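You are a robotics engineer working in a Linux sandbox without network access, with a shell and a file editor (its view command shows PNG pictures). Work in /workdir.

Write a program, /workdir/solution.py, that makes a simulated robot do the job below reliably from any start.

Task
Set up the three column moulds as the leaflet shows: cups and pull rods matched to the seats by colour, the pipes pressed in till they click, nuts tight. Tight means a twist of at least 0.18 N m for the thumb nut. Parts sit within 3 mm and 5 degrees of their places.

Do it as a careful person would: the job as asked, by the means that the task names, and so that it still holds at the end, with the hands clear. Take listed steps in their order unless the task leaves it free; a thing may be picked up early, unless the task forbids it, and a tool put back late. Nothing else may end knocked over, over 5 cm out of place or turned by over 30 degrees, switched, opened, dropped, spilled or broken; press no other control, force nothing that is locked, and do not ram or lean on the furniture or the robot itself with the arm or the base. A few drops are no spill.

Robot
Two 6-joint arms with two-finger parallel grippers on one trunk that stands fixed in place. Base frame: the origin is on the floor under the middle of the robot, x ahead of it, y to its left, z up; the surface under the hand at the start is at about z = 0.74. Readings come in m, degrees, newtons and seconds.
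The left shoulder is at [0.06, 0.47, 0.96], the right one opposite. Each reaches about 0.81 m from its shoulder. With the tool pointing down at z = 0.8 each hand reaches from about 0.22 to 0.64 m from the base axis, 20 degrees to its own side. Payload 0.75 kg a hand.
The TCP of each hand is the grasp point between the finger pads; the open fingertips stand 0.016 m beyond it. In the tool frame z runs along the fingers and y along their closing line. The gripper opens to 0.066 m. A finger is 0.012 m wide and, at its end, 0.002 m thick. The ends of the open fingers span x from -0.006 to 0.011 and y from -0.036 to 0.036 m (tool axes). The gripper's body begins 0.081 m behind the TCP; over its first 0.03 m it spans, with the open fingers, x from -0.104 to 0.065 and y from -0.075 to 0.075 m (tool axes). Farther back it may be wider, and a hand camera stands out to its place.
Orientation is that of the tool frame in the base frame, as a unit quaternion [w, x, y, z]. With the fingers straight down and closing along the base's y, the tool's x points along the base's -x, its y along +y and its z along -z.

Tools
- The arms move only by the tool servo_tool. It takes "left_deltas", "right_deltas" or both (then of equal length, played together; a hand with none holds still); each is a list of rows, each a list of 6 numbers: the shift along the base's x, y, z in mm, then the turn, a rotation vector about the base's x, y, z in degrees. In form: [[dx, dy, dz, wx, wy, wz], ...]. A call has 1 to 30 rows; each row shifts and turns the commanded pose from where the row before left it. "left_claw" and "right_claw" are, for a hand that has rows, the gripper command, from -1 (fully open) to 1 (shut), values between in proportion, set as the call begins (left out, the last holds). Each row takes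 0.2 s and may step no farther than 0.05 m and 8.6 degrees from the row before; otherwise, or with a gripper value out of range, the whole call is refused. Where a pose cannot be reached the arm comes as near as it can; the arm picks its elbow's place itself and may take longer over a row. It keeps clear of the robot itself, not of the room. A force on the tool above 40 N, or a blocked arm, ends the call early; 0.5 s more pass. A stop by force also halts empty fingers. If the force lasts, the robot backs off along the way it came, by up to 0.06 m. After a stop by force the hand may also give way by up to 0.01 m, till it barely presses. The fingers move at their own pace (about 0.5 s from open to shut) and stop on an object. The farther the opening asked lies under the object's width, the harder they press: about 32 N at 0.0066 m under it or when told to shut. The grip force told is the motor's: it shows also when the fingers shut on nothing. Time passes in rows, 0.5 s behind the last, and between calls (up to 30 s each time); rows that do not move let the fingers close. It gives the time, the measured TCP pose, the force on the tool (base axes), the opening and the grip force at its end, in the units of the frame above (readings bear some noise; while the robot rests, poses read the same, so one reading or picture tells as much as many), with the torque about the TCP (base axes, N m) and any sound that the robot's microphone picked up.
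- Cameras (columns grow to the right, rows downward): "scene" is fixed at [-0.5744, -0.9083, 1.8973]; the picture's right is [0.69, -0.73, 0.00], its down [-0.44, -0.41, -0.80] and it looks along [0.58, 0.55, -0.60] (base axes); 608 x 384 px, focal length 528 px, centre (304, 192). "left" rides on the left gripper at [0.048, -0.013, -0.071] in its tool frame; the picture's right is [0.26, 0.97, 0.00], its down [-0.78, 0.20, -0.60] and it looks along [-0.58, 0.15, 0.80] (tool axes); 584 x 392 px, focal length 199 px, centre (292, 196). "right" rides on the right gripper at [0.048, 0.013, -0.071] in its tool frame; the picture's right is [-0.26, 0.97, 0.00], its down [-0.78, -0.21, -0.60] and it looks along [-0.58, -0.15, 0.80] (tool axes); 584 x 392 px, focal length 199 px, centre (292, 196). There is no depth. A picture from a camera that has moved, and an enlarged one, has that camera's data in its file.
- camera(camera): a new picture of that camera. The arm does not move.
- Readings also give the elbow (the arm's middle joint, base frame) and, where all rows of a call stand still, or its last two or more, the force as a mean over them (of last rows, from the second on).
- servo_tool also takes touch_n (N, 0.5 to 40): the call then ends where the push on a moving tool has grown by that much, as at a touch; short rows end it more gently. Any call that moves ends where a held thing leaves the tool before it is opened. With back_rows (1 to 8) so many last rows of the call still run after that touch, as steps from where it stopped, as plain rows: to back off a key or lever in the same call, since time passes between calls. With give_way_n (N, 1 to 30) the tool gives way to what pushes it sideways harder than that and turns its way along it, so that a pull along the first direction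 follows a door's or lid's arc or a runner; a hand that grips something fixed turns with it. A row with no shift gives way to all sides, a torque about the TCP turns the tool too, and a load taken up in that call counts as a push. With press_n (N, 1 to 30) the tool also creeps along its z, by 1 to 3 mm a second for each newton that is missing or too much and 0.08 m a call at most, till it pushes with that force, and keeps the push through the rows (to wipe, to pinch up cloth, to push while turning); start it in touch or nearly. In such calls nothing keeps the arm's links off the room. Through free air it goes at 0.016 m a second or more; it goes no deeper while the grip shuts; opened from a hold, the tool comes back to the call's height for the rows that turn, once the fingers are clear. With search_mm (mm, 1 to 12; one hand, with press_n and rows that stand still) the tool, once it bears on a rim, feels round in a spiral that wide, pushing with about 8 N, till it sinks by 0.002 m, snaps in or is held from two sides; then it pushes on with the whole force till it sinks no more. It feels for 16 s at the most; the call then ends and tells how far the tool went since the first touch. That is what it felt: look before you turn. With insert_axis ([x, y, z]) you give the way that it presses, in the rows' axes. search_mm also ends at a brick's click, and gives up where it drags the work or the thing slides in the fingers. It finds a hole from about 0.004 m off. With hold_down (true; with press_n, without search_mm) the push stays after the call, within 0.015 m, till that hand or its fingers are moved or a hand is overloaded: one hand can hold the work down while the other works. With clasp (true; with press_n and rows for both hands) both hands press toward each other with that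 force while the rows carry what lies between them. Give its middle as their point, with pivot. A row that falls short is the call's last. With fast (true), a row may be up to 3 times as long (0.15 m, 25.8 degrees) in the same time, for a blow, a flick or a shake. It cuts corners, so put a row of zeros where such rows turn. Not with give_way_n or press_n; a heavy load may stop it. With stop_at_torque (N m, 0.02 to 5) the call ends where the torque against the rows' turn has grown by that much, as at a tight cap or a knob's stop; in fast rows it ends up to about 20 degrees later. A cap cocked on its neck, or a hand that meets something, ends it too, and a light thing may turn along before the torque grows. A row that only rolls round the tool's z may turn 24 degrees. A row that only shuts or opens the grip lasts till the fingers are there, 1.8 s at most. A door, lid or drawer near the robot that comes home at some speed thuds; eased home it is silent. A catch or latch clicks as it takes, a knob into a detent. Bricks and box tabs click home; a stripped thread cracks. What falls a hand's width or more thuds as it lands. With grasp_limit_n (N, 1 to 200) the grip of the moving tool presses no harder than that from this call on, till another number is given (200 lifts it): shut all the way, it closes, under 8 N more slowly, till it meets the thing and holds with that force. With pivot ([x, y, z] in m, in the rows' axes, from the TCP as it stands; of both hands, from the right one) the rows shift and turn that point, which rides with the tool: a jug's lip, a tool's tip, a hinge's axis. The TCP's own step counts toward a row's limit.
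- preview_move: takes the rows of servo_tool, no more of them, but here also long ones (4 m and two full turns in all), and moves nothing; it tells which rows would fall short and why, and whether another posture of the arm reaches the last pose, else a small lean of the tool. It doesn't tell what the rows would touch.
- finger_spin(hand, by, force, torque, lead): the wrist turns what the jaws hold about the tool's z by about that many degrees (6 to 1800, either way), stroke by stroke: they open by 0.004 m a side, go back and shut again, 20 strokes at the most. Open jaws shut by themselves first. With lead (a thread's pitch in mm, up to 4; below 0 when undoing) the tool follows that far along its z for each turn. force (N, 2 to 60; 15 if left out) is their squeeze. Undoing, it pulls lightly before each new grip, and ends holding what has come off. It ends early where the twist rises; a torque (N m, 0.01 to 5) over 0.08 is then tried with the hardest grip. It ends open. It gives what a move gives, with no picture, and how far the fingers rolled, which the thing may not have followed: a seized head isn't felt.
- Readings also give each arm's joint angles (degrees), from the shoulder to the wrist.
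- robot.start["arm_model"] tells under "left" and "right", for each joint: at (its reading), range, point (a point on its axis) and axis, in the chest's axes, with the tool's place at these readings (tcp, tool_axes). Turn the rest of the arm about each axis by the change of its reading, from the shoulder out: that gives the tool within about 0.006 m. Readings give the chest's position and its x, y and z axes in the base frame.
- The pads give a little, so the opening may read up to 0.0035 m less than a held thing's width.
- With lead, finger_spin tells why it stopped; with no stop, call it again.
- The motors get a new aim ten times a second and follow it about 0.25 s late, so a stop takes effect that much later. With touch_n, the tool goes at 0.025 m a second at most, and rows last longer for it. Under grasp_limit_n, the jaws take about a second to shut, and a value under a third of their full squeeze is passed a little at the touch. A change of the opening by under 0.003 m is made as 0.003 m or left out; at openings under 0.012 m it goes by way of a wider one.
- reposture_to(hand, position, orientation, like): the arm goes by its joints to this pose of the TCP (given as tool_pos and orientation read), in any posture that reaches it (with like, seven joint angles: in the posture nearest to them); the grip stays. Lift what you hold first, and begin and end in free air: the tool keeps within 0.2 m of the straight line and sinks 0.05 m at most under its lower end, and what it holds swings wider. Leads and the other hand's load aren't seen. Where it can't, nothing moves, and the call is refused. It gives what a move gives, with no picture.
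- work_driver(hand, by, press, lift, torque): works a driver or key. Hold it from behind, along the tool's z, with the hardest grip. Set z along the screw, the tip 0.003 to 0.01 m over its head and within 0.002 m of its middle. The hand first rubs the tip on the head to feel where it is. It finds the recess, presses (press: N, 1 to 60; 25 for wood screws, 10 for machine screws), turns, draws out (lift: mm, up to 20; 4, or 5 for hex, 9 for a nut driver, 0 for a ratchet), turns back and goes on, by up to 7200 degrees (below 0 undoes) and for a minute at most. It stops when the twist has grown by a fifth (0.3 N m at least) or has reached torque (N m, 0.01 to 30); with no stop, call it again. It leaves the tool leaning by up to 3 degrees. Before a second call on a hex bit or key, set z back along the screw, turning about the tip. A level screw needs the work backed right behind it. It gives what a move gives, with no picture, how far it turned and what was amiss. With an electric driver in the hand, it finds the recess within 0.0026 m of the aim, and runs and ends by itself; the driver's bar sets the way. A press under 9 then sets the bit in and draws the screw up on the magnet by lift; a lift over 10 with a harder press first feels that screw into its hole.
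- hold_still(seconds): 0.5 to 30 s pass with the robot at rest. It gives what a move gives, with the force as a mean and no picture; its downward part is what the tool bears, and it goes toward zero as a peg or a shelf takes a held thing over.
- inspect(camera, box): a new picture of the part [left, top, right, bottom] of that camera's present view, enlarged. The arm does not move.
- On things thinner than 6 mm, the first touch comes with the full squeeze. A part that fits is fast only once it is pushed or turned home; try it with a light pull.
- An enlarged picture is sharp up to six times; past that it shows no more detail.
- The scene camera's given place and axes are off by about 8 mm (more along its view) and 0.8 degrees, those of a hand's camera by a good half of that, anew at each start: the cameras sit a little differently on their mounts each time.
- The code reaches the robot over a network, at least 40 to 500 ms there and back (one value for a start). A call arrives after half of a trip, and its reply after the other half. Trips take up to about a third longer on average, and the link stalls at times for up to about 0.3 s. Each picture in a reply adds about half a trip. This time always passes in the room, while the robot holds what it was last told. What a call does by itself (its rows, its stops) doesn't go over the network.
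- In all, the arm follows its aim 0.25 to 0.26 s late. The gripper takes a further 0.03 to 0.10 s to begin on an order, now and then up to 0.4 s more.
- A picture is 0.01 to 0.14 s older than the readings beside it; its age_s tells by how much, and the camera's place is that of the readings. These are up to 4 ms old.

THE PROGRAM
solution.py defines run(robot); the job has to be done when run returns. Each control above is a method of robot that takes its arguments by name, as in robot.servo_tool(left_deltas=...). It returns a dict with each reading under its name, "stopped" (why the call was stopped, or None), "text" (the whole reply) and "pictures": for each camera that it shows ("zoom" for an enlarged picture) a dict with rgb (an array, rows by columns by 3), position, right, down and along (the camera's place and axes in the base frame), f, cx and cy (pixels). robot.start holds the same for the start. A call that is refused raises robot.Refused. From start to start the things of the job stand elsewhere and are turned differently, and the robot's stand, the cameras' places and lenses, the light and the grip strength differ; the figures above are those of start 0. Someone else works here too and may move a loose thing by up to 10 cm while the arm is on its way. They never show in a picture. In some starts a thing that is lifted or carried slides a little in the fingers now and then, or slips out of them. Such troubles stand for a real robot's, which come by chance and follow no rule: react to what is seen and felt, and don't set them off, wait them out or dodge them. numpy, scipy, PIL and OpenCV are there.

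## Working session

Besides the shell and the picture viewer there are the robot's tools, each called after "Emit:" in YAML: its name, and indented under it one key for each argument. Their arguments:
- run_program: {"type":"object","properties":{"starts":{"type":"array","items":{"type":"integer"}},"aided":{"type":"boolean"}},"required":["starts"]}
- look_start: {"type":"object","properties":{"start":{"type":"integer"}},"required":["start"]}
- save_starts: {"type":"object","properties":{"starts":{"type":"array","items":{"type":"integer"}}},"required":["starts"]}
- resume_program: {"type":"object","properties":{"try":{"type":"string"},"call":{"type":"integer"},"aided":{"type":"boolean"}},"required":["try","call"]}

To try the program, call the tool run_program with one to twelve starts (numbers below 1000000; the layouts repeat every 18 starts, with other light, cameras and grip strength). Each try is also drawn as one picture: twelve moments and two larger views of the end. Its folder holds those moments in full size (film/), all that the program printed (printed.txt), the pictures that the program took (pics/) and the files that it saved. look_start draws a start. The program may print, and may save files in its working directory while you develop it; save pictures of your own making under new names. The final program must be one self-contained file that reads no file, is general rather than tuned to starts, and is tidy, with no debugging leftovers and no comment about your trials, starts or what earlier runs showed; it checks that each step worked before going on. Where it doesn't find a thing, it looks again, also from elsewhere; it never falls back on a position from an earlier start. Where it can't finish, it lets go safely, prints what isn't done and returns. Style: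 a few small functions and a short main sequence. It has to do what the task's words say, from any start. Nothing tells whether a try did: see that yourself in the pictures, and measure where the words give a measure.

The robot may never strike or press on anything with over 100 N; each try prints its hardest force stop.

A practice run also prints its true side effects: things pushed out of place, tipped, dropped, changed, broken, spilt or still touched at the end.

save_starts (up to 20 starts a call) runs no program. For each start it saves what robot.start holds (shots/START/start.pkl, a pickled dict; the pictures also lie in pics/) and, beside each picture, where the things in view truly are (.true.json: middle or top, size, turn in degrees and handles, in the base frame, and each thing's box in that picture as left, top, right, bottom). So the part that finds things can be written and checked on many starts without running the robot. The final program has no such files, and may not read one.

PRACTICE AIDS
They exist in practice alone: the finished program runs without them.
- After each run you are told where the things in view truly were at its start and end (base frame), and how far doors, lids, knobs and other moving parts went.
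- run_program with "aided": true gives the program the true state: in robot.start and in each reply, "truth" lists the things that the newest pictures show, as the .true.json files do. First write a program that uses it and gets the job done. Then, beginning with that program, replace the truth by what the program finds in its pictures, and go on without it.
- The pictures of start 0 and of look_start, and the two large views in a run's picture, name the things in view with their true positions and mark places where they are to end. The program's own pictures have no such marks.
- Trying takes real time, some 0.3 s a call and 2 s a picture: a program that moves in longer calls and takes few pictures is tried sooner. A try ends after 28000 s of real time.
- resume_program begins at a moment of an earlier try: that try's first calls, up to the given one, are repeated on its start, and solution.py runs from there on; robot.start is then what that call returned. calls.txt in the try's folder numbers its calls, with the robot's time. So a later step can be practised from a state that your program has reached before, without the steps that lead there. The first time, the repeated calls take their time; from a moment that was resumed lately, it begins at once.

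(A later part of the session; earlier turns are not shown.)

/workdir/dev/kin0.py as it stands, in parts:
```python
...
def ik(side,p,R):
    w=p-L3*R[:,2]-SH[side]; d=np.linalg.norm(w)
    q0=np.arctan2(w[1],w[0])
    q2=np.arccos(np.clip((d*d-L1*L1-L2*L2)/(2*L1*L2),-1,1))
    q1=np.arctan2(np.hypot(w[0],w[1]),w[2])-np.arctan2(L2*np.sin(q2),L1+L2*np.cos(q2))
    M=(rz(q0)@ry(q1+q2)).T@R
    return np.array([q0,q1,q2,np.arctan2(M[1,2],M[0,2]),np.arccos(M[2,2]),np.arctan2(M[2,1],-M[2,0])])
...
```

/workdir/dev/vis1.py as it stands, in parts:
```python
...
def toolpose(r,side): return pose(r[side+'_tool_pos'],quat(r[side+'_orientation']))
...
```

```bash
cd /workdir; cat dev/kin0.py; cat dev/vis1.py
```

```text
import numpy as np, pickle
from scipy.spatial.transform import Rotation as Ro
def rx(a): c,s=np.cos(a),np.sin(a); return np.array([[1,0,0],[0,c,-s],[0,s,c]])
def ry(a): c,s=np.cos(a),np.sin(a); return np.array([[c,0,s],[0,1,0],[-s,0,c]])
def rz(a): c,s=np.cos(a),np.sin(a); return np.array([[c,-s,0],[s,c,0],[0,0,1]])
def quat(q): return Ro.from_quat([q[1],q[2],q[3],q[0]]).as_matrix()
D=np.pi/180
L1,L2,L3=.30594,.3,.1997
SH={'left':np.array([.06,.47,.96]),'right':np.array([.06,-.47,.96])}
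def ori(yaw,lean): return rz(yaw*D)@ry(np.pi-lean*D)
def fk(side,q):
    A=rz(q[0])@ry(q[1]); B=A@ry(q[2]); R=B@rz(q[3])@ry(q[4])@rz(q[5])
    return SH[side]+L1*A[:,2]+L2*B[:,2]+L3*R[:,2],R
def ik(side,p,R):
    w=p-L3*R[:,2]-SH[side]; d=np.linalg.norm(w)
    q0=np.arctan2(w[1],w[0])
    q2=np.arccos(np.clip((d*d-L1*L1-L2*L2)/(2*L1*L2),-1,1))
    q1=np.arctan2(np.hypot(w[0],w[1]),w[2])-np.arctan2(L2*np.sin(q2),L1+L2*np.cos(q2))
    M=(rz(q0)@ry(q1+q2)).T@R
    return np.array([q0,q1,q2,np.arctan2(M[1,2],M[0,2]),np.arccos(M[2,2]),np.arctan2(M[2,1],-M[2,0])])
class Arm:
    def __init__(s,robot,side,log):
        s.r,s.side,s.log=robot,side,log
        s.last=robot.start
        s.p=np.array(s.last[side+'_tool_pos']);s.R=quat(s.last[side+'_orientation'])
    def go(s,p,R,step=.04,**k):
        p=np.array(p,float)
        w=Ro.from_matrix(R@s.R.T).as_rotvec(degrees=True);d=p-s.p
        n=int(max(np.linalg.norm(d)/step,np.linalg.norm(w)/8)+1)
        row=[float(v) for v in np.r_[d*1000,w]/n]
        q0=ik(s.side,s.p,s.R)
        r=s.r.servo_tool(**{s.side+'_deltas':[row]*n},**k)
        s.p,s.R,s.last=p,R,r
        s.log.append(dict(kind='move',side=s.side,cp=p,cR=R,q0=q0,r=r,k=k))
        if r['stopped']: print('stopped',r['stopped'])
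        return r
    def pic(s,tag='',at=None,zoom=1,cam=None):
        cam=cam or s.side
        if at is None: r=s.r.camera(camera=cam); P=r['pictures'][cam]
        else:
            P=s.P;d=np.array(at)-P['position']
            u=P['cx']+P['f']*(d@P['right'])/(d@P['along']);v=P['cy']+P['f']*(d@P['down'])/(d@P['along'])
            w,h=292/zoom,196/zoom
            u=np.clip(u,w,584-w);v=np.clip(v,h,392-h)
            r=s.r.inspect(camera=cam,box=[int(u-w),int(v-h),int(u+w),int(v+h)]);P=r['pictures']['zoom']
        if at is None: s.P=P
        s.log.append(dict(kind='pic',side=s.side,P=P,r=s.last,tag=tag,zoom=zoom,cp=s.p,cR=s.R,keys=list(r.keys())))
        return P
class Arm2(Arm):
    def goq(s,q,n=None,**k):
        q0=ik(s.side,s.p,s.R);p1,R1=fk(s.side,q)
        n=n or int(max(abs(q-q0).max()/(7*D),np.linalg.norm(p1-s.p)/.035,Ro.from_matrix(R1@s.R.T).magnitude()/(6.5*D)))+1
        rows=[]
        for i in range(1,n+1):
            p,R=fk(s.side,q0+(q-q0)*i/n)
            rows.append([float(v) for v in np.r_[(p-s.p)*1000,Ro.from_matrix(R@s.R.T).as_rotvec(degrees=True)]]);s.p,s.R=p,R
        r=s.last=s.r.servo_tool(**{s.side+'_deltas':rows},**k)
        s.log.append(dict(kind='move',side=s.side,cp=s.p,cR=s.R,q0=q0,r=r,k=k,n=n))
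        for key in r:
            if 'reach' in key or key=='stopped' and r[key]: print(key,r[key])
        return r
    def go(s,p,R,**k):
        q=ik(s.side,np.array(p,float),R)
        if q[2]<15*D or q[4]<17*D or q[4]>115*D or abs(q[5])>170*D or abs(q[3])>120*D: print('skip',p,np.round(q/D));return None
        return s.goq(q,**k)
import numpy as np, cv2
from scipy.spatial import ConvexHull
from kin0 import *
rng=np.random.default_rng(1)
def pose(p=(0,0,0),R=np.eye(3)):
    T=np.eye(4);T[:3,:3]=R;T[:3,3]=p;return T
def inv(T): return pose(-T[:3,3]@T[:3,:3],T[:3,:3].T)
def exp6(v): return pose(v[:3],cv2.Rodrigues(np.array(v[3:],float))[0])
def log6(T): return np.r_[T[:3,3],Ro.from_matrix(T[:3,:3]).as_rotvec()]
def carry(T,X): return X@T[:3,:3].T+T[:3,3]
def adj(T):
    R=T[:3,:3];return np.block([[R,np.cross(T[:3,3],R.T).T],[np.zeros((3,3)),R]])
COLOUR=dict(none=(0,0,0),steel=(0,.1,0),wood=(0,.3,.35),yellow=(0,.3,.9),pink=(0,.6,-.2),blue=(0,-.45,-.4),white=(.4,0,0),black=(-.6,0,0),finger=(-1.,0,0),mask=(0,0,0))
MAT=list(COLOUR);COL=np.array(list(COLOUR.values()),float)
class Lathe:
    def __init__(s,mat,prof,x=0,y=0,hole=False):
        s.mat=MAT.index(mat);s.g=np.array(prof,float)/1000;s.o=np.array([x/1000,y/1000,0]);s.hole=hole
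    def edges(s,eye,step):
        out=[];e=eye-s.o
        for i,(r,z) in enumerate(s.g):
            if r>0 and (i==0 or (s.g[i]!=s.g[0]).any()):
                a=np.linspace(0,2*np.pi,max(12,int(2*np.pi*r/step)),endpoint=False)
                out.append((np.c_[r*np.cos(a),r*np.sin(a),0*a+z]+s.o,np.c_[-np.sin(a),np.cos(a),0*a],i))
        for i,((r0,z0),(r1,z1)) in enumerate(zip(s.g,s.g[1:])):
            if z1>z0:
                c=(r0+(r1-r0)/(z1-z0)*(e[2]-z0))/np.hypot(e[0],e[1])
                for k in (-1,1) if abs(c)<1 else ():
                    a=np.arctan2(e[1],e[0])+k*np.arccos(c);d=np.array([np.cos(a),np.sin(a),0])
                    out.append(segment(s.o+r0*d+[0,0,z0],s.o+r1*d+[0,0,z1],step)+(50+i,))
        return out
    def cast(s,eye,V):
        o=eye-s.o;(r0,z0),(r1,z1)=s.g[:-1].T[:,:,None],s.g[1:].T[:,:,None]
        flat=z0==z1;k=(r1-r0)/np.where(flat,1,z1-z0);m=r0+k*(o[2]-z0)
        a=V[:,0]**2+V[:,1]**2-(k*V[:,2])**2;b=V[:,:2]@o[:2]-k*m*V[:,2];c=o[:2]@o[:2]-m*m
        t=(-b-np.sign(z1-z0)*np.sqrt(b*b-a*c))/a
        ok=(o[2]+t*V[:,2]-z0)*(o[2]+t*V[:,2]-z1)<0
        tf=(z0-o[2])/V[:,2];r=np.hypot(o[0]+tf*V[:,0],o[1]+tf*V[:,1])
        t=np.where(flat,tf,t);ok=np.where(flat,(r-r0)*(r-r1)<0,ok)&(t>0)
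        t=np.where(ok,t,9.);j=t.argmin(0)
        return t.min(0),((r0-r1)/np.hypot(r1-r0,z1-z0))[j,0]
def segment(a,b,step):
    n=max(2,int(np.linalg.norm(b-a)/step))
    return a+((np.arange(n)+.5)/n)[:,None]*(b-a),np.tile((b-a)/np.linalg.norm(b-a),(n,1))
class Hull:
    def __init__(s,mat,V,holes=()):
        s.mat=MAT.index(mat);s.V=V=np.array(V,float)/1000;s.holes=np.array(holes,float).reshape(-1,2)/1000
        s.planes=np.unique(ConvexHull(V).equations.round(7),axis=0)
        on=abs(V@s.planes[:,:3].T+s.planes[:,3])<1e-5
        s.lines=[(i,j) for i in range(len(V)) for j in range(i) if (on[i]&on[j]).sum()>1]
    def edges(s,eye,step):
        return [segment(s.V[i],s.V[j],step)+(k,) for k,(i,j) in enumerate(s.lines)] if MAT[s.mat]!='mask' else []
    def cast(s,eye,V):
        dn=s.planes[:,:3]@V.T;t=-(s.planes[:,:3]@eye+s.planes[:,3])[:,None]/dn
        tin=np.where(dn<0,t,-9);a=tin.max(0);b=np.where(dn>0,t,9).min(0)
        ok=(a<b)&(a>0)
        for x,r in s.holes: ok&=np.hypot(eye[0]+a*V[:,0]-x,eye[1]+a*V[:,1])>r
        return np.where(ok,a,9.),s.planes[tin.argmax(0),2]
def slab(l,w,z0,z1): return [(x,y,z) for x in (-l/2,l/2) for y in (-w/2,w/2) for z in (z0,z1)]
def octagon(r,z0,z1): return [(r*np.cos(a),r*np.sin(a),z) for a in np.arange(8)*np.pi/4 for z in (z0,z1)]
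G=dict(oy=3,ox=0,bl=310,bb=110,rb=25,b0=0,bh=20,pitch=72,post=136,ro=30,ri=26.3,rh=27,sh=105,pr=7,sr=3,st=127,cr=25.5,ci=22.5,cf=3,ch=24,po=22,pi=19.5,
 k0=16,k1=19,kz1=8,k2=22,kz2=11,kz3=20,k3=28,k4=25,kz4=21,kz5=11,kh=34,n0=3,n1=9,nz=6,n2=14.5,nh=18,fr=18,fh=4,rr=2,kn=7,knz=158,rt=178,hr=23,hs=3.6,bw=58,bt=10)
import os,json
if os.path.exists('/workdir/tmp/G.json'): G.update(json.load(open('/workdir/tmp/G.json')))
def shape(kind,col=None):
    g=type('g',(),G);b=g.bh
    if kind=='base':
        ring=[(g.ro,g.rb),(g.ro,g.rh),(g.ri,g.rh),(g.ri,g.rb)]
        post=[(g.pr,g.rb),(g.pr,g.sh),(g.sr,g.sh),(g.sr,g.st),(0,g.st)]
        return [Hull('wood',slab(g.bl,g.bb,g.b0,b))]+[Lathe(c,ring,k*g.pitch+g.ox,g.oy) for k,c in zip((-1,0,1),('pink','yellow','blue'))]+[Lathe('steel',post,k*g.post+g.ox,g.oy) for k in (-1,1)]
    if kind=='cup': return [Lathe(col,[(0,0),(g.cr,0),(g.cr,g.ch),(g.ci,g.ch),(g.ci,g.cf),(0,g.cf)])]
    if kind=='pipe': return [Lathe('white',[(g.pi,0),(g.po,0),(g.po,120),(g.pi,120),(g.pi,0)])]
    if kind=='collar': return [Lathe('black',[(g.k0,0),(g.k1,0),(g.k1,g.kz1),(g.k2,g.kz1),(g.k2,g.kz2),(g.k3,g.kz3),(g.k3,g.kh),(g.k4,g.kh),(g.k4,g.kz4),(g.k0,g.kz5),(g.k0,0)])]
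    if kind=='nut': return [Lathe('black',[(g.n0,g.nh+.01),(g.n0,0),(g.n1,0),(g.n1,g.nz)]),Hull('black',octagon(g.n2,g.nz,g.nh),[(0,g.n0)])]
    if kind=='rod': return [Lathe(col,[(0,0),(g.fr,0),(g.fr,g.fh),(0,g.fh)]),Lathe('steel',[(g.rr,g.fh),(g.rr,g.knz)]),Lathe(col,[(0,g.knz),(g.kn,g.knz),(g.kn,g.rt),(0,g.rt)])]
    holes=[(k*g.pitch,g.hr) for k in (-1,0,1)]+[(k*g.post,g.hs) for k in (-1,1)]
    return [Hull('wood',slab(300,g.bw,0,g.bt),holes)]+[Lathe('wood',[(r,g.bt),(r,0)],x) for x,r in holes]
def cast(scene,V):
    """scene: (solids, pose in the camera frame)"""
    depth=np.full(len(V),9.);mat=np.zeros(len(V),int);up=np.zeros(len(V))
    with np.errstate(all='ignore'):
        for solids,T in scene:
            eye=inv(T)[:3,3];W=V@T[:3,:3]
            for s in solids:
                t,nz=s.cast(eye,W);k=t<depth
                depth[k],mat[k],up[k]=t[k],s.mat,nz[k]
    return depth,mat,up
class View:
    def __init__(s,P):
        s.rgb=P['rgb'];s.K=P.get('K',np.zeros(5));s.f=P['f'];s.c=np.array([P['cx'],P['cy']])-.5
        s.im=cv2.GaussianBlur(P['rgb'].astype(np.float32),(0,0),.6)
        L=np.log(s.im+10);s.F=np.dstack([L.mean(2),L[...,0]-L[...,1],L[...,1]-L[...,2]]);s.G={}
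    def px(s,Y):
        x=Y[...,:2]/np.maximum(Y[...,2:],.005);r2=np.minimum((x*x).sum(-1,keepdims=True),4)
        return (x*(1+s.K[0]+s.K[1]*r2+s.K[4]*r2*r2)+s.K[2:4])*s.f+s.c
    def slopes(s,b):
        if b not in s.G:
            F=cv2.GaussianBlur(s.F,(0,0),b)*(2.5*b);s.G[b]=np.gradient(F,axis=1),np.gradient(F,axis=0)
        return s.G[b]
def read(im,U): return cv2.remap(im,U.astype(np.float32),None,cv2.INTER_LINEAR,borderMode=cv2.BORDER_REPLICATE)
def samples(v,solids,T,others,gap=4):
    eye=inv(T)[:3,3];step=max(.0007,gap*np.linalg.norm(eye)/v.f)
    E=[(x,t,np.full(len(x),100*i+k)) for i,s in enumerate(solids) for x,t,k in s.edges(eye,step)]
    X,Tn,ID=[np.concatenate(a) for a in zip(*E)];ID=np.c_[ID,np.arange(len(ID))]
    Y=carry(T,X);u=v.px(Y);k=(Y[:,2]>.02)&(u>3).all(1)&(u<[580,388]).all(1)
    X,Tn,ID,Y,u=X[k],Tn[k],ID[k],Y[k],u[k]
    t=v.px(carry(T,X+1e-5*Tn))-u;t/=np.linalg.norm(t,axis=1)[:,None];n=t[:,::-1]*[-1,1]
    side=np.c_[n,0*n[:,0]]*1.5e-4
    d,m,up=[a.reshape(2,-1) for a in cast([(solids,T)]+others,np.r_[Y-side,Y+side])]
    con=COL[m[1]]-COL[m[0]];con[:,0]+=(m[0]==m[1])*(up[1]-up[0])*.35
    k=(d.max(0)>1-.001/Y[:,2])&(np.linalg.norm(con,axis=1)>.15)&(m!=MAT.index('mask')).all(0)
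    X,Y,u,n,con,ID=X[k],Y[k],u[k],n[k],con[k],ID[k]
    P=np.zeros((len(X),2,3));P[:,0,0]=P[:,1,1]=1;P[:,:,2]=-Y[:,:2]/Y[:,2:]
    P=P*(v.f/Y[:,2,None,None])@T[:3,:3]
    J=np.concatenate([P,np.cross(X[:,None],P)],2)
    return dict(Y=Y,X=X,u=u,n=n,con=con/(con**2).sum(1)[:,None],J=J,ID=ID)
def score(v,s,V,blur):
    k=slice(None,None,max(1,len(s['u'])//200))
    U=s['u'][k]+(V@s['J'][k].reshape(-1,6).T).reshape(len(V),-1,2)
    gx,gy=v.slopes(blur);n=s['n'][k];c=s['con'][k]
    r=np.einsum('mnk,nk->mn',read(gx,U),c*n[:,:1])+np.einsum('mnk,nk->mn',read(gy,U),c*n[:,1:])
    return np.tanh(1.5*r).mean(1)
def coarse(v,s,cov,M=500):
    L=np.linalg.cholesky(cov+1e-12*np.eye(6))
    spread=np.sqrt(((s['J']@L)**2).sum((1,2)).mean())
    Z=rng.normal(size=(M*2,6))*1.2;Z[0]=0;sig=1.
    while True:
        blur=float(2**np.clip(np.round(np.log2(spread*sig/4)),0,3))
        sc=score(v,s,Z@L.T,blur)-.002*(Z**2).sum(1)
        top=Z[np.argsort(-sc)[:M//20]]
        if spread*sig<1.5: return L@top[0]
        sig*=.6;Z=np.repeat(top,20,0)+rng.normal(size=(M,6))*sig*.6*rng.uniform(.3,1.5,(M,1));Z[::20]=top
def match(v,s,R):
    k=np.arange(-R-2,R+2.01,.5);t=s['n'][:,::-1]*[-1,1]
    U=s['u'][:,None]+k[:,None]*s['n'][:,None]
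    rgb,F=[sum(read(im,U+a*t[:,None]) for a in (-1,0,1))/3 for im in (v.im,v.F)]
    m=np.linalg.norm(rgb[:,2:]-rgb[:,:-2],axis=2)[:,1:-1]
    q=((F[:,6:]-F[:,:-6])*s['con'][:,None]).sum(2);k=k[3:-3]
    a,b,c=m[:,:-2],m[:,1:-1],m[:,2:]
    good=np.clip(2*q,0,1)*(b>=a)*(b>c)
    j=(good*np.exp(-(k/R)**2)).argmax(1);i=np.arange(len(j))
    a,b,c=a[i,j],b[i,j],c[i,j]
    return k[j]+.25*(a-c)/np.minimum(a-2*b+c,-1e-6)*(good[i,j]>0),good[i,j]
def refine(v,parts,others,T0,T,cov,Rs=(4,3,2,1.5)):
    prior=np.linalg.inv(cov)
    for R in Rs:
        s=parts(T)
        if len(s['u'])<10: return T,np.zeros((6,6)),0,0
        e,w=match(v,s,R);J=np.einsum('nk,nkj->nj',s['n'],s['J']);d=np.zeros(6);x=log6(inv(T0)@T)
        for it in range(5):
            W=w/(1+((e-J@d)/(R/2.5))**2)**2;H=J.T@(J*W[:,None])
            d=np.linalg.solve(H+prior,J.T@(W*e)-prior@x)
        T=T@exp6(d)
    return T,H,(w*(abs(e-J@d)<.8)).mean(),len(w)
def draw(v,ss,z=2):
    im=cv2.resize(v.rgb,None,fx=z,fy=z,interpolation=cv2.INTER_CUBIC)
    for s in ss:
        for u in s['u']: cv2.circle(im,tuple(int(a) for a in ((u+.5)*z-.5)*16),12,(255,0,255),-1,cv2.LINE_AA,4)
    return im
def campose(P): return pose(P['position'],Ro.from_matrix(np.c_[P['right'],P['down'],P['along']]).as_matrix())
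def toolpose(r,side): return pose(r[side+'_tool_pos'],quat(r[side+'_orientation']))
def finger_mask(o,k):
    y=o*500
    return Hull('mask',[(x,k*(y+d),z) for x,d,z in [(9,-2,19),(-9,-2,19),(9,6,19),(-9,6,19),(18,-2,-60),(-18,-2,-60),(24,45,-60),(-18,45,-60)]])
def truth_parts(truth):
    out=[]
    for t in truth:
        k=[k for k in ('cup','pipe','collar','nut','rod','brace','base') if k in t['name']]
        if not k or 'tray' in t['name']: continue
        R=rz(t['yaw']*D)
        if t['tilt']>80: R=R@rx(np.pi/2)
        out.append([k[0],t['name'].split()[0],pose(np.array(t['centre'])-R[:,2]*t['size'][2]/2,R)])
    return out
def world_samples(v,parts,Wc,extra):
    sc=[(shape(k,c) if not isinstance(k,list) else k,Wc@T) for k,c,T in parts];S=[]
    for i,(so,T) in enumerate(sc):
        u=v.px(T[:3,3])
        if T[2,3]<0 or (abs(u-[292,196])>[450,350]).any() and parts[i][0] not in('base','brace') and v.f<300: continue
        s=samples(v,so,T,sc[:i]+sc[i+1:]+extra);s['Jl']=s['J'];s['J']=s['J']@adj(inv(parts[i][2]));s['own']=np.full(len(s['u']),i);S.append(s)
    return {k:np.concatenate([s[k] for s in S]) for k in S[0]}
```

View /workdir/start0/pics/000_scene.png

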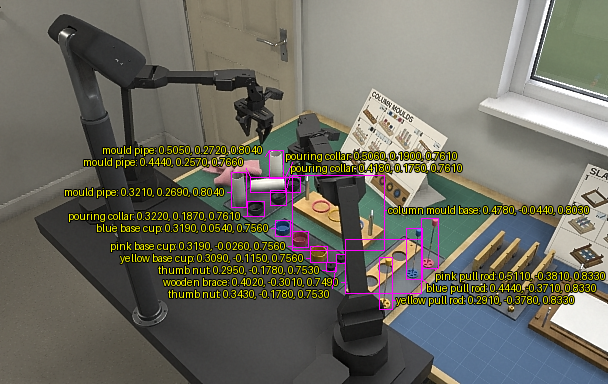

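View /workdir/start0/pics/000_left.png

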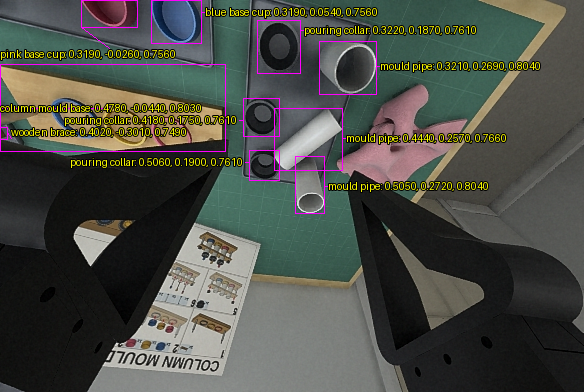

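View /workdir/start0/pics/000_right.png

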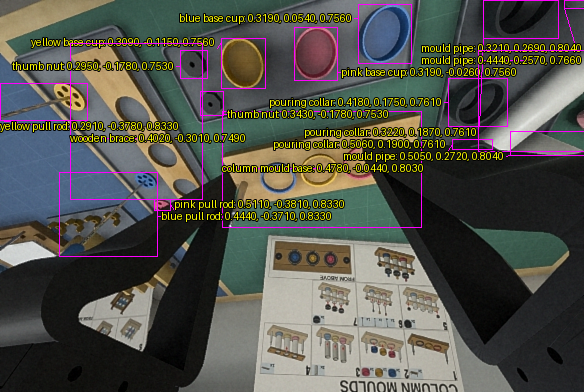

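```bash
cd /workdir; cat tmp/G.json; cat tmp/fr.py; cat tmp/reach.py; cat tmp/show.py; cat tmp/err2.py; cat tmp/f3.py; python3 -c "
import json
for t in json.load(open('shots/0/pics/000_scene.true.json')) if isinstance(json.load(open('shots/0/pics/000_scene.true.json')),list) else json.load(open('shots/0/pics/000_scene.true.json')).items(): print(t)
" | cut -c1-3000
```

```text
{"oy": 2.8835826199797356, "ox": 0.0925074179518352, "bl": 309.23722941297865, "bb": 109.79946944810185, "rb": 23.02899405031703, "b0": 3.4713546102767725, "bh": 23.104214239664408, "pitch": 71.8276280653688, "post": 136.77422677113236, "ro": 30.873722687899814, "ri": 27.6185821809331, "rh": 31.243973307676498, "sh": 105.2458321339385, "pr": 6.925701990713825, "sr": 1.2797366700083166, "st": 127.02491128620338, "cr": 25.77682788682119, "ci": 23.51591781767809, "cf": 2.15890448807192, "ch": 23.58799938997155, "po": 22.050183890240387, "pi": 19.511936128560556, "k0": 14.72140340749812, "k1": 17.116945534736207, "kz1": 10.524323746616698, "k2": 23.81937142807963, "kz2": 10.482857110078132, "kz3": 18.039352918611563, "k3": 27.995510277785215, "k4": 24.832547384310278, "kz4": 20.24591213949731, "kz5": 9.573414532601001, "kh": 33.63546675702994, "n0": 2.808482210418077, "n1": 8.937305007637248, "nz": 5.910318973607701, "n2": 14.424907390599092, "nh": 17.951107214888598, "fr": 18.068037013060255, "fh": 5.379809131679621, "rr": 1.9229503462815836, "kn": 7.536079481064942, "knz": 158.2892606284412, "rt": 177.87555920038673, "hr": 23.059192409764833, "hs": 3.289260900058195, "bw": 57.942099176938385, "bt": 9.266110164855377}import sys;sys.path[:0]=['dev','tmp']
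from vis1 import *
np.set_printoptions(suppress=True,linewidth=200,precision=2)
for st in ('12','5'):
  log=pickle.load(open(f'runs/006_start{st}/log.pkl','rb'))
  for side in ('right','left'):
    rows=[]
    for l in log:
        if l['kind']=='move' and l['side']==side:
            c=ik(side,l['cp'],l['cR']);T=toolpose(l['r'],side);q=ik(side,T[:3,3],T[:3,:3]);rows.append(np.r_[c-l['q0'],c-q,q]/D)
    r=np.array(rows);o=[]
    for j in range(6):
        o.append(' '.join('%5.2f(%.2f)'%(r[k,6+j].mean(),r[k,6+j].std()) for k in (r[:,j]>3,r[:,j]<-3)))
    print(st,side,' | '.join(o))
import json,numpy as np
for s in range(18):
    T=json.load(open(f'shots/{s}/pics/000_scene.true.json'))['things']
    b=[t for t in T if t['name']=='column mould base'][0]
    c=np.array(b['centre'][:2]);a=np.radians(b['yaw']);u=np.array([np.cos(a),np.sin(a)])
    print(s,' | '.join('%.3f %.3f'%tuple(np.linalg.norm(c+k*u-[.06,y]) for y in (.47,-.47)) for k in (-.135,-.07,0,.07,.135)))
import pickle,sys,cv2,numpy as np
def grid(ims,n,path,scale=1):
    ims=[np.ascontiguousarray(i) for i in ims]
    while len(ims)%n: ims.append(np.zeros_like(ims[0]))
    m=np.vstack([np.hstack(ims[i:i+n]) for i in range(0,len(ims),n)])
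    if scale!=1: m=cv2.resize(m,None,fx=scale,fy=scale,interpolation=cv2.INTER_AREA if scale<1 else cv2.INTER_CUBIC)
    cv2.imwrite(path,m[:,:,::-1])
import sys;sys.path[:0]=['dev','tmp']
from vis1 import *
np.set_printoptions(suppress=True,linewidth=200,precision=2)
def frames(side,q):
    A0=rz(q[0]);A=A0@ry(q[1]);B=A@ry(q[2]);C=B@rz(q[3]);E=C@ry(q[4]);R=E@rz(q[5])
    s=SH[side];e=s+L1*A[:,2];w=e+L2*B[:,2]
    return [pose(s,np.eye(3)),pose(s,A0),pose(e,A),pose(w,B),pose(w,C),pose(w,E),pose(w+L3*R[:,2],R)],[(s,A0[:,2]),(s,A[:,1]),(e,B[:,1]),(w,C[:,2]),(w,E[:,1]),(w,R[:,2])]
data=[]
for st in ('12','5'):
  PP,parts=pickle.load(open(f'tmp/fit{st}.pkl','rb'))
  log=pickle.load(open(f'runs/006_start{st}/log.pkl','rb'))
  sg={};dirs=[]
  for l in log:
      if l['kind']=='move':
          d=ik(l['side'],l['cp'],l['cR'])-l['q0'];sg[l['side']]=np.clip(sg.get(l['side'],0)+d/D,-1,1)
      else: dirs.append(sg[l['side']])
  for side in ('right','left'):
    L=[(l,d) for l,d in zip(PP,dirs) if l['side']==side and l['zoom']==1]
    M0=inv(toolpose(L[0][0]['r'],side))@campose(L[0][0]['P'])
    F={};Y=[];
    for l,dr in L:
        C0=campose(l['P']);T=C0@inv(M0);q=ik(side,T[:3,3],T[:3,:3]);fr,ax=frames(side,q)
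        S=[np.r_[np.cross(p,a),a] for p,a in ax];f={}
        com=fr[6][:3,3]-.12*fr[6][:3,2]
        for j in range(6):
            f[f'q{j}']=S[j];f[f'dir{j}']=S[j]*dr[j];f[f'sin{j}']=S[j]*np.sin(q[j]);f[f'cos{j}']=S[j]*np.cos(q[j]);f[f'lin{j}']=S[j]*q[j]
            tau=ax[j][1]@np.cross(com-ax[j][0],[0,0,-1])
            if j: f[f'g{j}']=S[j]*tau*3;f[f'sg{j}']=S[j]*np.tanh(tau*50)
            f[f'm{j}']=adj(C0)[:,j]
            for k in range(6): f[f'fr{j}_{k}']=adj(fr[j])[:,k]
        W=np.diag([1000]*3+[4/D]*3)@adj(inv(C0))
        for k in f: F.setdefault(k,[]).append(W@f[k])
        Y.append(log6(inv(C0)@l['C'])*np.r_[[1000]*3,[4/D]*3])
    data.append(({k:np.ravel(v) for k,v in F.items()},np.ravel(Y)))
def fit(keys):
    tot=0;X=[];RR=[]
    for F,Y in data:
        A=np.array([F[k] for k in keys]).T;w=np.ones(len(Y))
        for it in range(4):
            x=np.linalg.solve(A.T@(A*w[:,None])+np.eye(len(keys))*1e3,A.T@(w*Y));r=Y-A@x;w=1/(1+r*r)
        tot+=np.log(1+r*r).mean();X.append(x);RR.append(r.reshape(-1,6))
    return tot,np.array(X),np.median(abs(np.vstack(RR)),0)*1.5/[1,1,1,4,4,4]
keys=[f'q{j}' for j in range(6)]+[f'm{j}' for j in range(6)]
print(fit(keys)[::2])
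for it in range(9):
    c=sorted((fit(keys+[k])[0],k) for k in data[0][0] if k not in keys)
    keys.append(c[0][1]);print([(k,round(float(v),2)) for v,k in c[:5]],fit(keys)[2])
X=fit(keys)[1]
for k,x in zip(keys,X.T): print(k,x*1000)
import sys;sys.path[:0]=['dev','tmp']
from vis1 import *;from show import grid
import json
np.set_printoptions(suppress=True,linewidth=200,precision=2)
run=sys.argv[1];st=run.split('start')[1]
log=pickle.load(open(f'runs/{run}/log.pkl','rb'))
parts=truth_parts(json.load(open(f'shots/{st}/pics/000_scene.true.json'))['things'])
PP=[l for l in log if l['kind']=='pic'];ims=[]
for i,l in enumerate(PP):
    P=l['P'];C0=campose(P);side=l['side'];v=View(P)
    o=l['r'][side+'_opening'];ex=l['ex']=[([finger_mask(o,1),finger_mask(o,-1)],inv(C0)@toolpose(l['r'],side))]
    if l['zoom']>1: l['C']=C;continue
    A=adj(C0);cov=A@np.diag([.008]*3+[.04]*3)**2@A.T
    f=lambda W:world_samples(v,parts,W,ex)
    best=None
    for k in range(3):
        W0=inv(C0);W=W0@exp6(coarse(v,f(W0),cov,1000));W=W@exp6(coarse(v,f(W),cov/16))
        r=refine(v,f,None,W0,W,cov)
        if best is None or r[2]>best[2]: best=r
    W,H,q,n=best
    C=l['C']=inv(W);l['q']=q
print(run,[round(l['q'],2) for l in PP if l['zoom']==1])
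pickle.dump((PP,parts),open(f'tmp/fit{st}.pkl','wb'))
('time_s', 0.0)
('things', [{'name': 'column mould base', 'centre': [0.478, -0.044, 0.803], 'size': [0.31, 0.11, 0.127], 'yaw': -90.0, 'tilt': 0, 'foot_top_z': [0.74, 0.867], 'box': [292, 175, 384, 250]}, {'name': 'pink base cup', 'centre': [0.319, -0.026, 0.756], 'size': [0.051, 0.051, 0.024], 'yaw': 90.0, 'tilt': 0, 'foot_top_z': [0.744, 0.768], 'box': [292, 231, 308, 247]}, {'name': 'pink pull rod', 'centre': [0.511, -0.381, 0.833], 'size': [0.036, 0.036, 0.178], 'yaw': 89.0, 'tilt': 0, 'foot_top_z': [0.744, 0.922], 'box': [421, 218, 438, 268]}, {'name': 'pouring collar', 'centre': [0.322, 0.187, 0.761], 'size': [0.056, 0.056, 0.034], 'yaw': 91.0, 'tilt': 0, 'foot_top_z': [0.744, 0.778], 'box': [247, 201, 264, 216]}, {'name': 'yellow base cup', 'centre': [0.309, -0.115, 0.756], 'size': [0.051, 0.051, 0.024], 'yaw': 19.0, 'tilt': 0, 'foot_top_z': [0.744, 0.768], 'box': [310, 246, 327, 262]}, {'name': 'yellow pull rod', 'centre': [0.291, -0.378, 0.833], 'size': [0.036, 0.036, 0.178], 'yaw': 89.0, 'tilt': 0, 'foot_top_z': [0.744, 0.922], 'box': [379, 257, 392, 309]}, {'name': 'pouring collar', 'centre': [0.418, 0.175, 0.761], 'size': [0.056, 0.056, 0.034], 'yaw': -98.0, 'tilt': 0, 'foot_top_z': [0.744, 0.778], 'box': [270, 190, 286, 205]}, {'name': 'blue base cup', 'centre': [0.319, 0.054, 0.756], 'size': [0.051, 0.051, 0.024], 'yaw': 90.0, 'tilt': 0, 'foot_top_z': [0.744, 0.768], 'box': [275, 220, 290, 236]}, {'name': 'blue pull rod', 'centre': [0.444, -0.371, 0.833], 'size': [0.036, 0.036, 0.178], 'yaw': 26.0, 'tilt': 0, 'foot_top_z': [0.744, 0.922], 'box': [406, 228, 422, 279]}, {'name': 'pouring collar', 'centre': [0.506, 0.19, 0.761], 'size': [0.056, 0.056, 0.034], 'yaw': 91.0, 'tilt': 0, 'foot_top_z': [0.744, 0.778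], 'box': [285, 177, 300, 192]}, {'name': 'wooden brace', 'centre': [0.402, -0.301, 0.749], 'size': [0.3, 0.058, 0.01], 'yaw': 179.0, 'tilt': 0, 'foot_top_z': [0.744, 0.754], 'box': [345, 239, 421, 293]}, {'name': 'mould pipe', 'centre': [0.321, 0.269, 0.804], 'size': [0.044, 0.044, 0.12], 'yaw': 91.0, 'tilt': 0, 'foot_top_z': [0.744, 0.864], 'box': [231, 172, 246, 207]}, {'name': 'mould pipe', 'centre': [0.444, 0.257, 0.766], 'size': [0.044, 0.044, 0.12], 'yaw': 147.0, 'tilt': 90, 'foot_top_z': [0.744, 0.788], 'box': [250, 177, 285, 192]}, {'name': 'mould pipe', 'centre': [0.505, 0.272, 0.804], 'size': [0.044, 0.044, 0.12], 'yaw': 91.0, 'tilt': 0, 'foot_top_z': [0.744, 0.864], 'box': [269, 150, 283, 178]}, {'name': 'thumb nut', 'centre': [0.295, -0.178, 0.753], 'size': [0.029, 0.029, 0.018], 'yaw': 90.0, 'tilt': 0, 'foot_top_z': [0.744, 0.762], 'box': [326, 262, 336, 271]}, {'name': 'thumb nut', 'centre': [0.343, -0.178, 0.753], 'size': [0.029, 0.029, 0.018], 'yaw': 90.0, 'tilt': 0, 'foot_top_z': [0.744, 0.762], 'box': [336, 254, 345, 263]}])
```

```bash
cd /workdir; python3 tmp/reach.py; python3 - <<'E'
import json,numpy as np
for s in range(18):
    T=json.load(open(f'shots/{s}/pics/000_scene.true.json'))['things']
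    def g(k): return sorted([(round(t['centre'][0]*1000),round(t['centre'][1]*1000)) for t in T if k in t['name']])
    b=[t for t in T if t['name']=='column mould base'][0]
    br=[t for t in T if 'brace' in t['name']][0]
    print(s,'B',g('mould base'),b['yaw'],'cup',g('cup'),'nut',g('nut'),'\n   pipe',g('pipe'),'col',g('collar'),'\n   br',g('brace'),br['yaw'],'rod',g('rod'))
E
```

```text
0 0.564 0.700 | 0.610 0.649 | 0.663 0.597 | 0.718 0.549 | 0.772 0.509
1 0.628 0.657 | 0.681 0.615 | 0.739 0.575 | 0.800 0.541 | 0.857 0.516
2 0.630 0.654 | 0.682 0.612 | 0.740 0.571 | 0.800 0.536 | 0.857 0.510
3 0.639 0.661 | 0.691 0.620 | 0.749 0.581 | 0.809 0.548 | 0.866 0.524
4 0.622 0.726 | 0.658 0.672 | 0.700 0.616 | 0.747 0.564 | 0.794 0.518
5 0.552 0.810 | 0.583 0.754 | 0.623 0.697 | 0.668 0.642 | 0.713 0.594
6 0.652 0.696 | 0.701 0.655 | 0.757 0.615 | 0.814 0.582 | 0.870 0.557
7 0.637 0.671 | 0.683 0.623 | 0.735 0.576 | 0.790 0.533 | 0.843 0.498
8 0.561 0.737 | 0.602 0.684 | 0.651 0.630 | 0.703 0.580 | 0.754 0.537
9 0.641 0.686 | 0.686 0.639 | 0.738 0.592 | 0.793 0.551 | 0.846 0.518
10 0.631 0.647 | 0.682 0.603 | 0.739 0.560 | 0.799 0.523 | 0.855 0.494
11 0.654 0.677 | 0.696 0.628 | 0.746 0.578 | 0.799 0.534 | 0.850 0.497
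12 0.629 0.669 | 0.675 0.622 | 0.729 0.574 | 0.785 0.532 | 0.838 0.498
13 0.547 0.683 | 0.596 0.632 | 0.651 0.581 | 0.709 0.534 | 0.765 0.495
14 0.651 0.684 | 0.695 0.637 | 0.747 0.591 | 0.801 0.549 | 0.853 0.516
15 0.619 0.667 | 0.667 0.621 | 0.722 0.574 | 0.780 0.533 | 0.834 0.501
16 0.515 0.788 | 0.556 0.736 | 0.605 0.684 | 0.657 0.634 | 0.709 0.592
17 0.653 0.681 | 0.697 0.633 | 0.747 0.584 | 0.800 0.540 | 0.851 0.505
0 B [(478, -44)] -90.0 cup [(309, -115), (319, -26), (319, 54)] nut [(295, -178), (343, -178)] 
   pipe [(321, 269), (444, 257), (505, 272)] col [(322, 187), (418, 175), (506, 190)] 
   br [(402, -301)] 179.0 rod [(291, -378), (444, -371), (511, -381)]
1 B [(512, -115)] -84.0 cup [(369, -156), (369, -76), (369, 4)] nut [(308, -183), (393, -228)] 
   pipe [(376, 203), (441, 214), (560, 195)] col [(373, 121), (464, 117), (556, 113)] 
   br [(459, -348)] 180.0 rod [(349, -426), (459, -426), (569, -426)]
2 B [(509, -118)] -85.0 cup [(366, -88), (369, -156), (369, 4)] nut [(297, -204), (393, -228)] 
   pipe [(384, 192), (448, 211), (568, 209)] col [(392, 111), (476, 104), (575, 128)] 
   br [(479, -347)] 178.0 rod [(367, -421), (450, -431), (587, -428)]
3 B [(523, -119)] -84.0 cup [(350, -79), (369, -156), (369, 4)] nut [(308, -244), (393, -228)] 
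   pipe [(383, 209), (449, 221), (566, 195)] col [(377, 127), (460, 101), (560, 113)] 
   br [(440, -351)] 180.0 rod [(329, -428), (439, -429), (549, -429)]
4 B [(519, -59)] -99.0 cup [(359, -17), (369, -106), (369, -60), (369, 54)] nut [(294, -113), (393, -178)] 
   pipe [(381, 266), (498, 268), (565, 257)] col [(377, 185), (468, 180), (560, 175)] 
   br [(490, -290)] 180.0 rod [(379, -367), (599, -368)]
5 B [(522, 52)] -95.0 cup [(369, 74), (369, 154), (389, -8)] nut [(308, -97), (393, -78)] 
   pipe [(367, 354), (432, 361), (551, 354)] col [(367, 272), (459, 272), (551, 272)] 
   br [(485, -198)] -178.0 rod [(378, -279), (488, -276), (598, -273)]
6 B [(554, -103)] -85.0 cup [(411, -154), (419, -76), (419, 4)] nut [(351, -243), (443, -228)] 
   pipe [(438, 223), (530, 223), (622, 223)] col [(438, 141), (530, 141), (622, 141)] 
   br [(525, -352)] -173.0 rod [(425, -443), (581, -428), (643, -416)]
7 B [(510, -111)] -92.0 cup [(369, -156), (369, -76), (369, 4)] nut [(294, -137), (393, -228)] 
   pipe [(381, 222), (462, 207), (564, 204)] col [(373, 140), (464, 131), (556, 122)] 
   br [(452, -343)] -178.0 rod [(345, -425), (506, -419), (565, -417)]
8 B [(495, -14)] -92.0 cup [(369, -56), (369, 24), (369, 104)] nut [(296, -22), (393, -128)] 
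   pipe [(366, 312), (458, 311), (550, 310)] col [(365, 230), (457, 229), (549, 228)] 
   br [(459, -248)] 180.0 rod [(349, -326), (436, -311), (569, -326)]
9 B [(525, -103)] -91.0 cup [(369, -156), (369, 4), (384, -83)] nut [(308, -213), (393, -228)] 
   pipe [(377, 208), (469, 209), (561, 211)] col [(379, 126), (471, 127), (563, 129)] 
   br [(474, -344)] 177.0 rod [(361, -418), (428, -417), (580, -427)]
10 B [(500, -124)] -87.0 cup [(369, -156), (369, -76), (369, 4)] nut [(308, -183), (393, -228)] 
   pipe [(363, 237), (426, 225), (547, 236)] col [(363, 155), (455, 154), (547, 154)] 
   br [(459, -348)] 180.0 rod [(349, -426), (474, -411), (569, -426)]
11 B [(519, -118)] -95.0 cup [(369, 4), (388, -141), (388, -66)] nut [(308, -197), (393, -228)] 
   pipe [(360, 197), (428, 215), (544, 202)] col [(363, 115), (455, 117), (547, 120)] 
   br [(449, -347)] -178.0 rod [(341, -428), (464, -435), (561, -422)]
12 B [(505, -107)] -91.0 cup [(369, -156), (369, -76), (369, 4)] nut [(292, -238), (393, -228)] 
   pipe [(367, 209), (467, 223), (551, 209)] col [(367, 127), (459, 127), (551, 127)] 
   br [(500, -345)] 178.0 rod [(387, -420), (497, -423), (607, -426)]
13 B [(457, -46)] -88.0 cup [(319, -26), (319, 54), (329, -91)] nut [(290, -151), (343, -178)] 
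   pipe [(332, 263), (424, 267), (516, 270)] col [(335, 181), (435, 197), (519, 189)] 
   br [(435, -303)] 176.0 rod [(320, -373), (429, -381), (539, -388)]
14 B [(529, -111)] -92.0 cup [(369, -156), (369, 4), (382, -80)] nut [(295, -238), (393, -228)] 
   pipe [(390, 213), (482, 217), (574, 221)] col [(394, 131), (495, 137), (578, 139)] 
   br [(505, -345)] 178.0 rod [(392, -419), (475, -432), (612, -427)]
15 B [(501, -102)] -89.0 cup [(369, -156), (369, -76), (369, 4)] nut [(289, -223), (393, -228)] 
   pipe [(400, 230), (492, 221), (584, 212)] col [(392, 148), (482, 149), (576, 130)] 
   br [(485, -346)] -179.0 rod [(376, -426), (441, -432), (596, -423)]
16 B [(499, 54)] -87.0 cup [(369, -6), (369, 74), (369, 154)] nut [(294, -86), (393, -78)] 
   pipe [(384, 360), (476, 367), (568, 374)] col [(391, 278), (482, 285), (574, 293)] 
   br [(494, -194)] -178.0 rod [(387, -276), (544, -275), (606, -269)]
17 B [(524, -115)] -94.0 cup [(369, -156), (369, -76), (369, 4)] nut [(301, -188), (393, -228)] 
   pipe [(391, 218), (483, 222), (575, 225)] col [(393, 137), (477, 117), (577, 143)] 
   br [(440, -350)] -179.0 rod [(332, -431), (469, -422), (552, -426)]
```

```bash
cd /workdir; python3 - <<'E'
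import sys;sys.path[:0]=['dev','tmp']
from vis1 import *
np.set_printoptions(suppress=True,linewidth=200,precision=1)
log=pickle.load(open(f'runs/006_start12/log.pkl','rb'))
side='right'
for l in log:
    if l['kind']=='move' and l['side']==side:
        c=ik(side,l['cp'],l['cR']);T=toolpose(l['r'],side);q=ik(side,T[:3,3],T[:3,:3])
        print(l['n'],'d',(c-l['q0'])/D,'err',(c-q)/D,'q',q/D,np.array(l['r'][side+'_force']), (l['cp']-T[:3,3])*1000)
print(l['r']['text'] if 'text' in l['r'] else '')
E
```

```text
2 d [ 0.  -0.7  7.9  0.  -7.2  0. ] err [ 0.  -0.4 -0.4 -0.1  0.3 -0.1] q [61.  30.9 58.8  0.1 92.1 60.7] [4.5 9.9 3.5] [ 0.  -0.4  5.3]
21 d [ -19.    21.3  -17.3   -0.2   -5.3 -140.3] err [ 0.1 -1.9  3.3 -1.  -4.2 -0.3] q [ 41.9  53.7  37.8   0.7  91.4 -79.4] [-9.1 -8.6 -1.7] [3.9 0.7 0.8]
5 d [ -8.1 -18.1  33.7  20.2 -18.1  -6.6] err [ 0.  -2.1  2.  -0.2 -2.9 -0.5] q [ 33.9  35.8  72.9  20.1  71.9 -85.8] [ 8.   5.5 -0.6] [ 1.8 -0.5  6.5]
5 d [  9.7   5.6 -13.3 -22.3  11.5  29.7] err [ 0.7 -0.4  0.7 -1.5 -2.4  1.3] q [ 42.9  39.7  60.9  -0.8  83.  -57.9] [-7.1 -6.7 -2.1] [ 3.7  4.1 -0.6]
1 d [-2.3  1.   0.1  0.6 -0.  -0.2] err [ 0.5 -0.5  1.1 -1.2 -2.7  0.9] q [ 40.7  40.8  60.6  -0.5  83.2 -57.7] [-5.3 -5.6 -0.7] [ 3.5  2.9 -1.7]
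1 d [-2.1  0.2  0.3 -0.1 -0.9 -1.1] err [ 0.4 -0.5  1.4 -1.3 -2.5  0.4] q [ 38.8  41.   60.6  -0.5  82.2 -58.3] [-1.5 -0.7  1.1] [ 2.7  0.5 -3.3]
7 d [  1.9 -15.6  15.6   3.8  -8.7  41.9] err [ 0.9 -1.1  0.9 -1.5 -1.3  1.6] q [ 40.2  26.   76.7   3.4  72.3 -17.6] [7.1 5.  1.3] [-1.1  1.3  3.9]
19 d [ -2.   15.2 -21.3   9.9   9.7 119.2] err [-0.7  0.5 -0.5  1.1 -0.3 -0.5] q [ 39.8  39.6  56.8  10.7  81.  103.7] [-5.8 -5.5 -1.6] [ 4.5  0.7 -0.5]
7 d [  7.4  11.7 -28.5 -14.   18.9 -33.6] err [ 0.   0.8 -1.6 -0.   0.7 -0.6] q [46.5 51.  29.4 -2.1 98.9 70.2] [-10.2 -10.2  -4.8] [1.6 1.9 0.9]
1 d [-1.4  1.7 -1.3 -1.8  2.   0.8] err [-0.4  0.6 -1.1  0.1  0.3  0.2] q [ 45.6  53.   27.6  -4.  101.3  70.3] [-10.2 -11.2  -5.2] [ 4.  -1.2  0.4]
2 d [ 1.7 -1.8 -2.8 -0.7 -0.3 -1.7] err [ 0.1 -1.4 -0.7  0.2  0.1 -0.5] q [ 46.8  53.1  24.4  -4.7 101.2  69.2] [ 1.   0.3 -4. ] [-1.1  0.8 16.6]
18 d [  -0.2   -4.3   11.6    6.9   -6.3 -114.7] err [ 0.2 -2.5  2.5 -1.2 -2.5 -0.2] q [ 46.5  50.   32.8   3.6  97.5 -45.8] [10.9 12.1  4.1] [ 1.4 -1.3 10.4]
7 d [-18.8 -24.   42.7  14.6 -19.9 -34.4] err [ 0.2 -2.   2.1 -0.6 -3.1 -0.4] q [ 27.7  25.4  75.9  17.6  78.3 -79.9] [7.4 4.2 1. ] [ 1.  -0.8  3.4]
8 d [  5.   -1.1   5.2  -9.1 -14.1  50.1] err [ 0.9 -0.9  0.7 -2.  -1.7  1.8] q [ 32.   23.3  82.5   9.9  62.7 -32.1] [7.3 4.6 0.8] [0.7 1.7 3.6]
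1 d [ 0.3 -0.7  0.1 -1.8  0.1  0.8] err [ 1.2 -0.9  0.6 -1.8 -1.4  1.5] q [ 32.1  22.5  82.8   8.   62.6 -31. ] [7.  3.8 0.2] [-0.8  3.4  3.8]
1 d [ 0.8  0.   0.1 -0.5  1.2  0.2] err [ 1.2 -0.8  0.6 -1.9 -1.8  1.6] q [ 32.9  22.4  82.9   7.6  64.1 -30.8] [ 0.2  0.3 -1.6] [0.7 3.7 3.4]
22 d [ -3.6  15.6 -17.6  17.1  10.3 126.9] err [-0.7  0.8 -0.9  1.5  0.  -0.8] q [31.1 36.4 66.8 21.3 72.6 98.4] [-7.3 -5.4 -1.3] [ 5.1  1.7 -0.3]
18 d [ 18.6 -16.4  24.7 -26.  -17.9 -85.5] err [ 0.9 -0.6  0.6 -1.8 -1.2  1.1] q [48.1 21.4 90.  -1.4 55.9 11.1] [ 6.2  6.  -0.6] [-0.6  2.3  2.4]
12 d [-10.   18.  -37.6   5.6  32.5 -79.8] err [ 0.3 -0.9  1.3 -1.1 -2.7 -0.1] q [ 38.7  39.7  51.7   3.6  89.9 -67.5] [-8.  -5.8 -2.6] [3.9 1.8 0.7]
1 d [-2.6 -0.6 -0.9  1.2  1.3  0.3] err [ 0.3 -1.6  1.3 -0.7 -2.6  0.3] q [ 36.2  39.8  50.7   4.3  91.2 -67.7] [-5.  -3.2 -3.6] [2.8 2.  6.5]
1 d [ 1.2  1.  -1.7 -0.3  0.3 -0.5] err [ 0.8 -1.2  1.8 -1.3 -3.1  0. ] q [ 36.9  40.5  48.5   4.5  91.9 -67.9] [-8.9 -6.7 -3.2] [1.2 4.4 1. ]
19 d [ 22.9 -24.5  47.8 -24.4 -35.4 126.5] err [ 0.6 -0.1  0.1 -1.2  0.   1.7] q [ 60.   14.8  98.  -19.9  53.4  57. ] [ 3.8  5.7 -0.1] [-0.9  1.1  0.9]
4 d [-4.6  6.7 -4.2 -7.5  5.  24.4] err [-0.3  1.2 -1.5 -0.   0.4  0.7] q [ 56.4  20.1  95.4 -28.6  58.   82.3] [-3.  -5.4 -1.2] [ 5.6  3.2 -1. ]
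5 d [ -6.9   0.6 -16.   16.7  12.3 -30.9] err [ 0.   0.9 -1.6 -0.1  0.9  0.1] q [ 49.1  21.   79.5 -11.9  69.8  52. ] [-4.1 -4.1 -3.1] [3.2 3.2 1.7]
4 d [ -3.3   4.9  15.7 -15.9 -22.3  20.3] err [-0.1  1.2 -0.5 -0.4  0.1  0.6] q [ 45.9  25.7  94.  -27.4  48.3  71.8] [0.7 1.3 2.9] [ 2.7 -0.3 -6.1]
5 d [  0.1   2.  -13.3  27.9  22.5 -26.5] err [ 0.1  1.1 -1.3 -0.2  0.3 -0.2] q [45.8 27.8 81.5  0.2 70.6 46.1] [-5.  -5.5 -1. ] [ 3.2  3.8 -2. ]
5 d [  6.9   0.7  25.4 -21.1 -31.2  32.6] err [ 0.2  1.4 -0.4 -0.3 -0.3  0.5] q [ 52.6  28.3 106.  -20.8  40.   78.1] [1.5 1.3 1.8] [-0.1  1.4 -7.2]
6 d [ -7.8 -13.2 -21.7  21.1  39.9 -33.6] err [-0.2 -0.3 -0.5 -0.2 -0.2 -0.4] q [45.2 16.8 84.3  0.2 79.9 45.4] [-0.1 -0.3 -4. ] [3.  0.7 4.3]
6 d [-22.8  -1.1   2.   -7.1  -8.2  -1. ] err [-0.1  0.1 -0.2 -0.5 -0.2  0.4] q [22.4 15.3 86.  -6.5 71.7 43.7] [7.  2.8 2.1] [ 2.6 -1.9  0.6]
6 d [26.2 -3.8 -5.5  7.1 16.6  4.3] err [ 0.3 -0.1 -0.7 -0.2 -0.1  0.5] q [48.1 11.7 81.   0.2 88.2 47.8] [ 1.2  0.7 -4.5] [0.8 2.7 3.9]
6 d [-27.8 -19.7  14.6   0.    5.1 -27.8] err [ 0.6 -0.3  1.3 -0.9 -0.8  0.5] q [20.  -7.8 93.6  0.9 94.  20. ] [4.5 2.5 2.7] [-1.7 -1.2 -5.3]
t: 157.6
left_tool_pos: [0.4191, 0.0996, 0.9808]
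left_orientation: [-0.006, 0.259, 0.966, -0.005]
left_force: [-0.1, 0.7, 0.5]
left_mean force: [-0.39, 0.23, 0.1]
left_torque: [0.0, 0.04, 0.03]
left_opening: 0.066
left_gripper_force: 0.0
left_joint angles: [45.6, 34.0, 0.0, 55.2, 0.8, 91.2, 15.6]
left_elbow: [0.212, 0.3149, 1.1759]
right_tool_pos: [0.299, -0.3801, 1.0848]
right_orientation: [-0.003, 0.001, 1.0, 0.008]
right_force: [0.3, 0.3, 0.4]
right_mean force: [0.52, 0.33, 0.0]
right_torque: [0.03, -0.03, -0.04]
right_opening: 0.066
right_gripper_force: 0.0
right_joint angles: [19.9, -19.5, 0.0, 105.3, 0.9, 94.2, 20.0]
right_elbow: [0.019, -0.485, 1.263]
left joints allow a turn about the tool's z of: [190.0, -160.0]
chest position: [0.0001, 0.0001, 0.96]
chest axes: [[1.0, 0.0, 0.0], [0.0, 1.0, 0.0], [0.0, 0.0, 1.0]]
```

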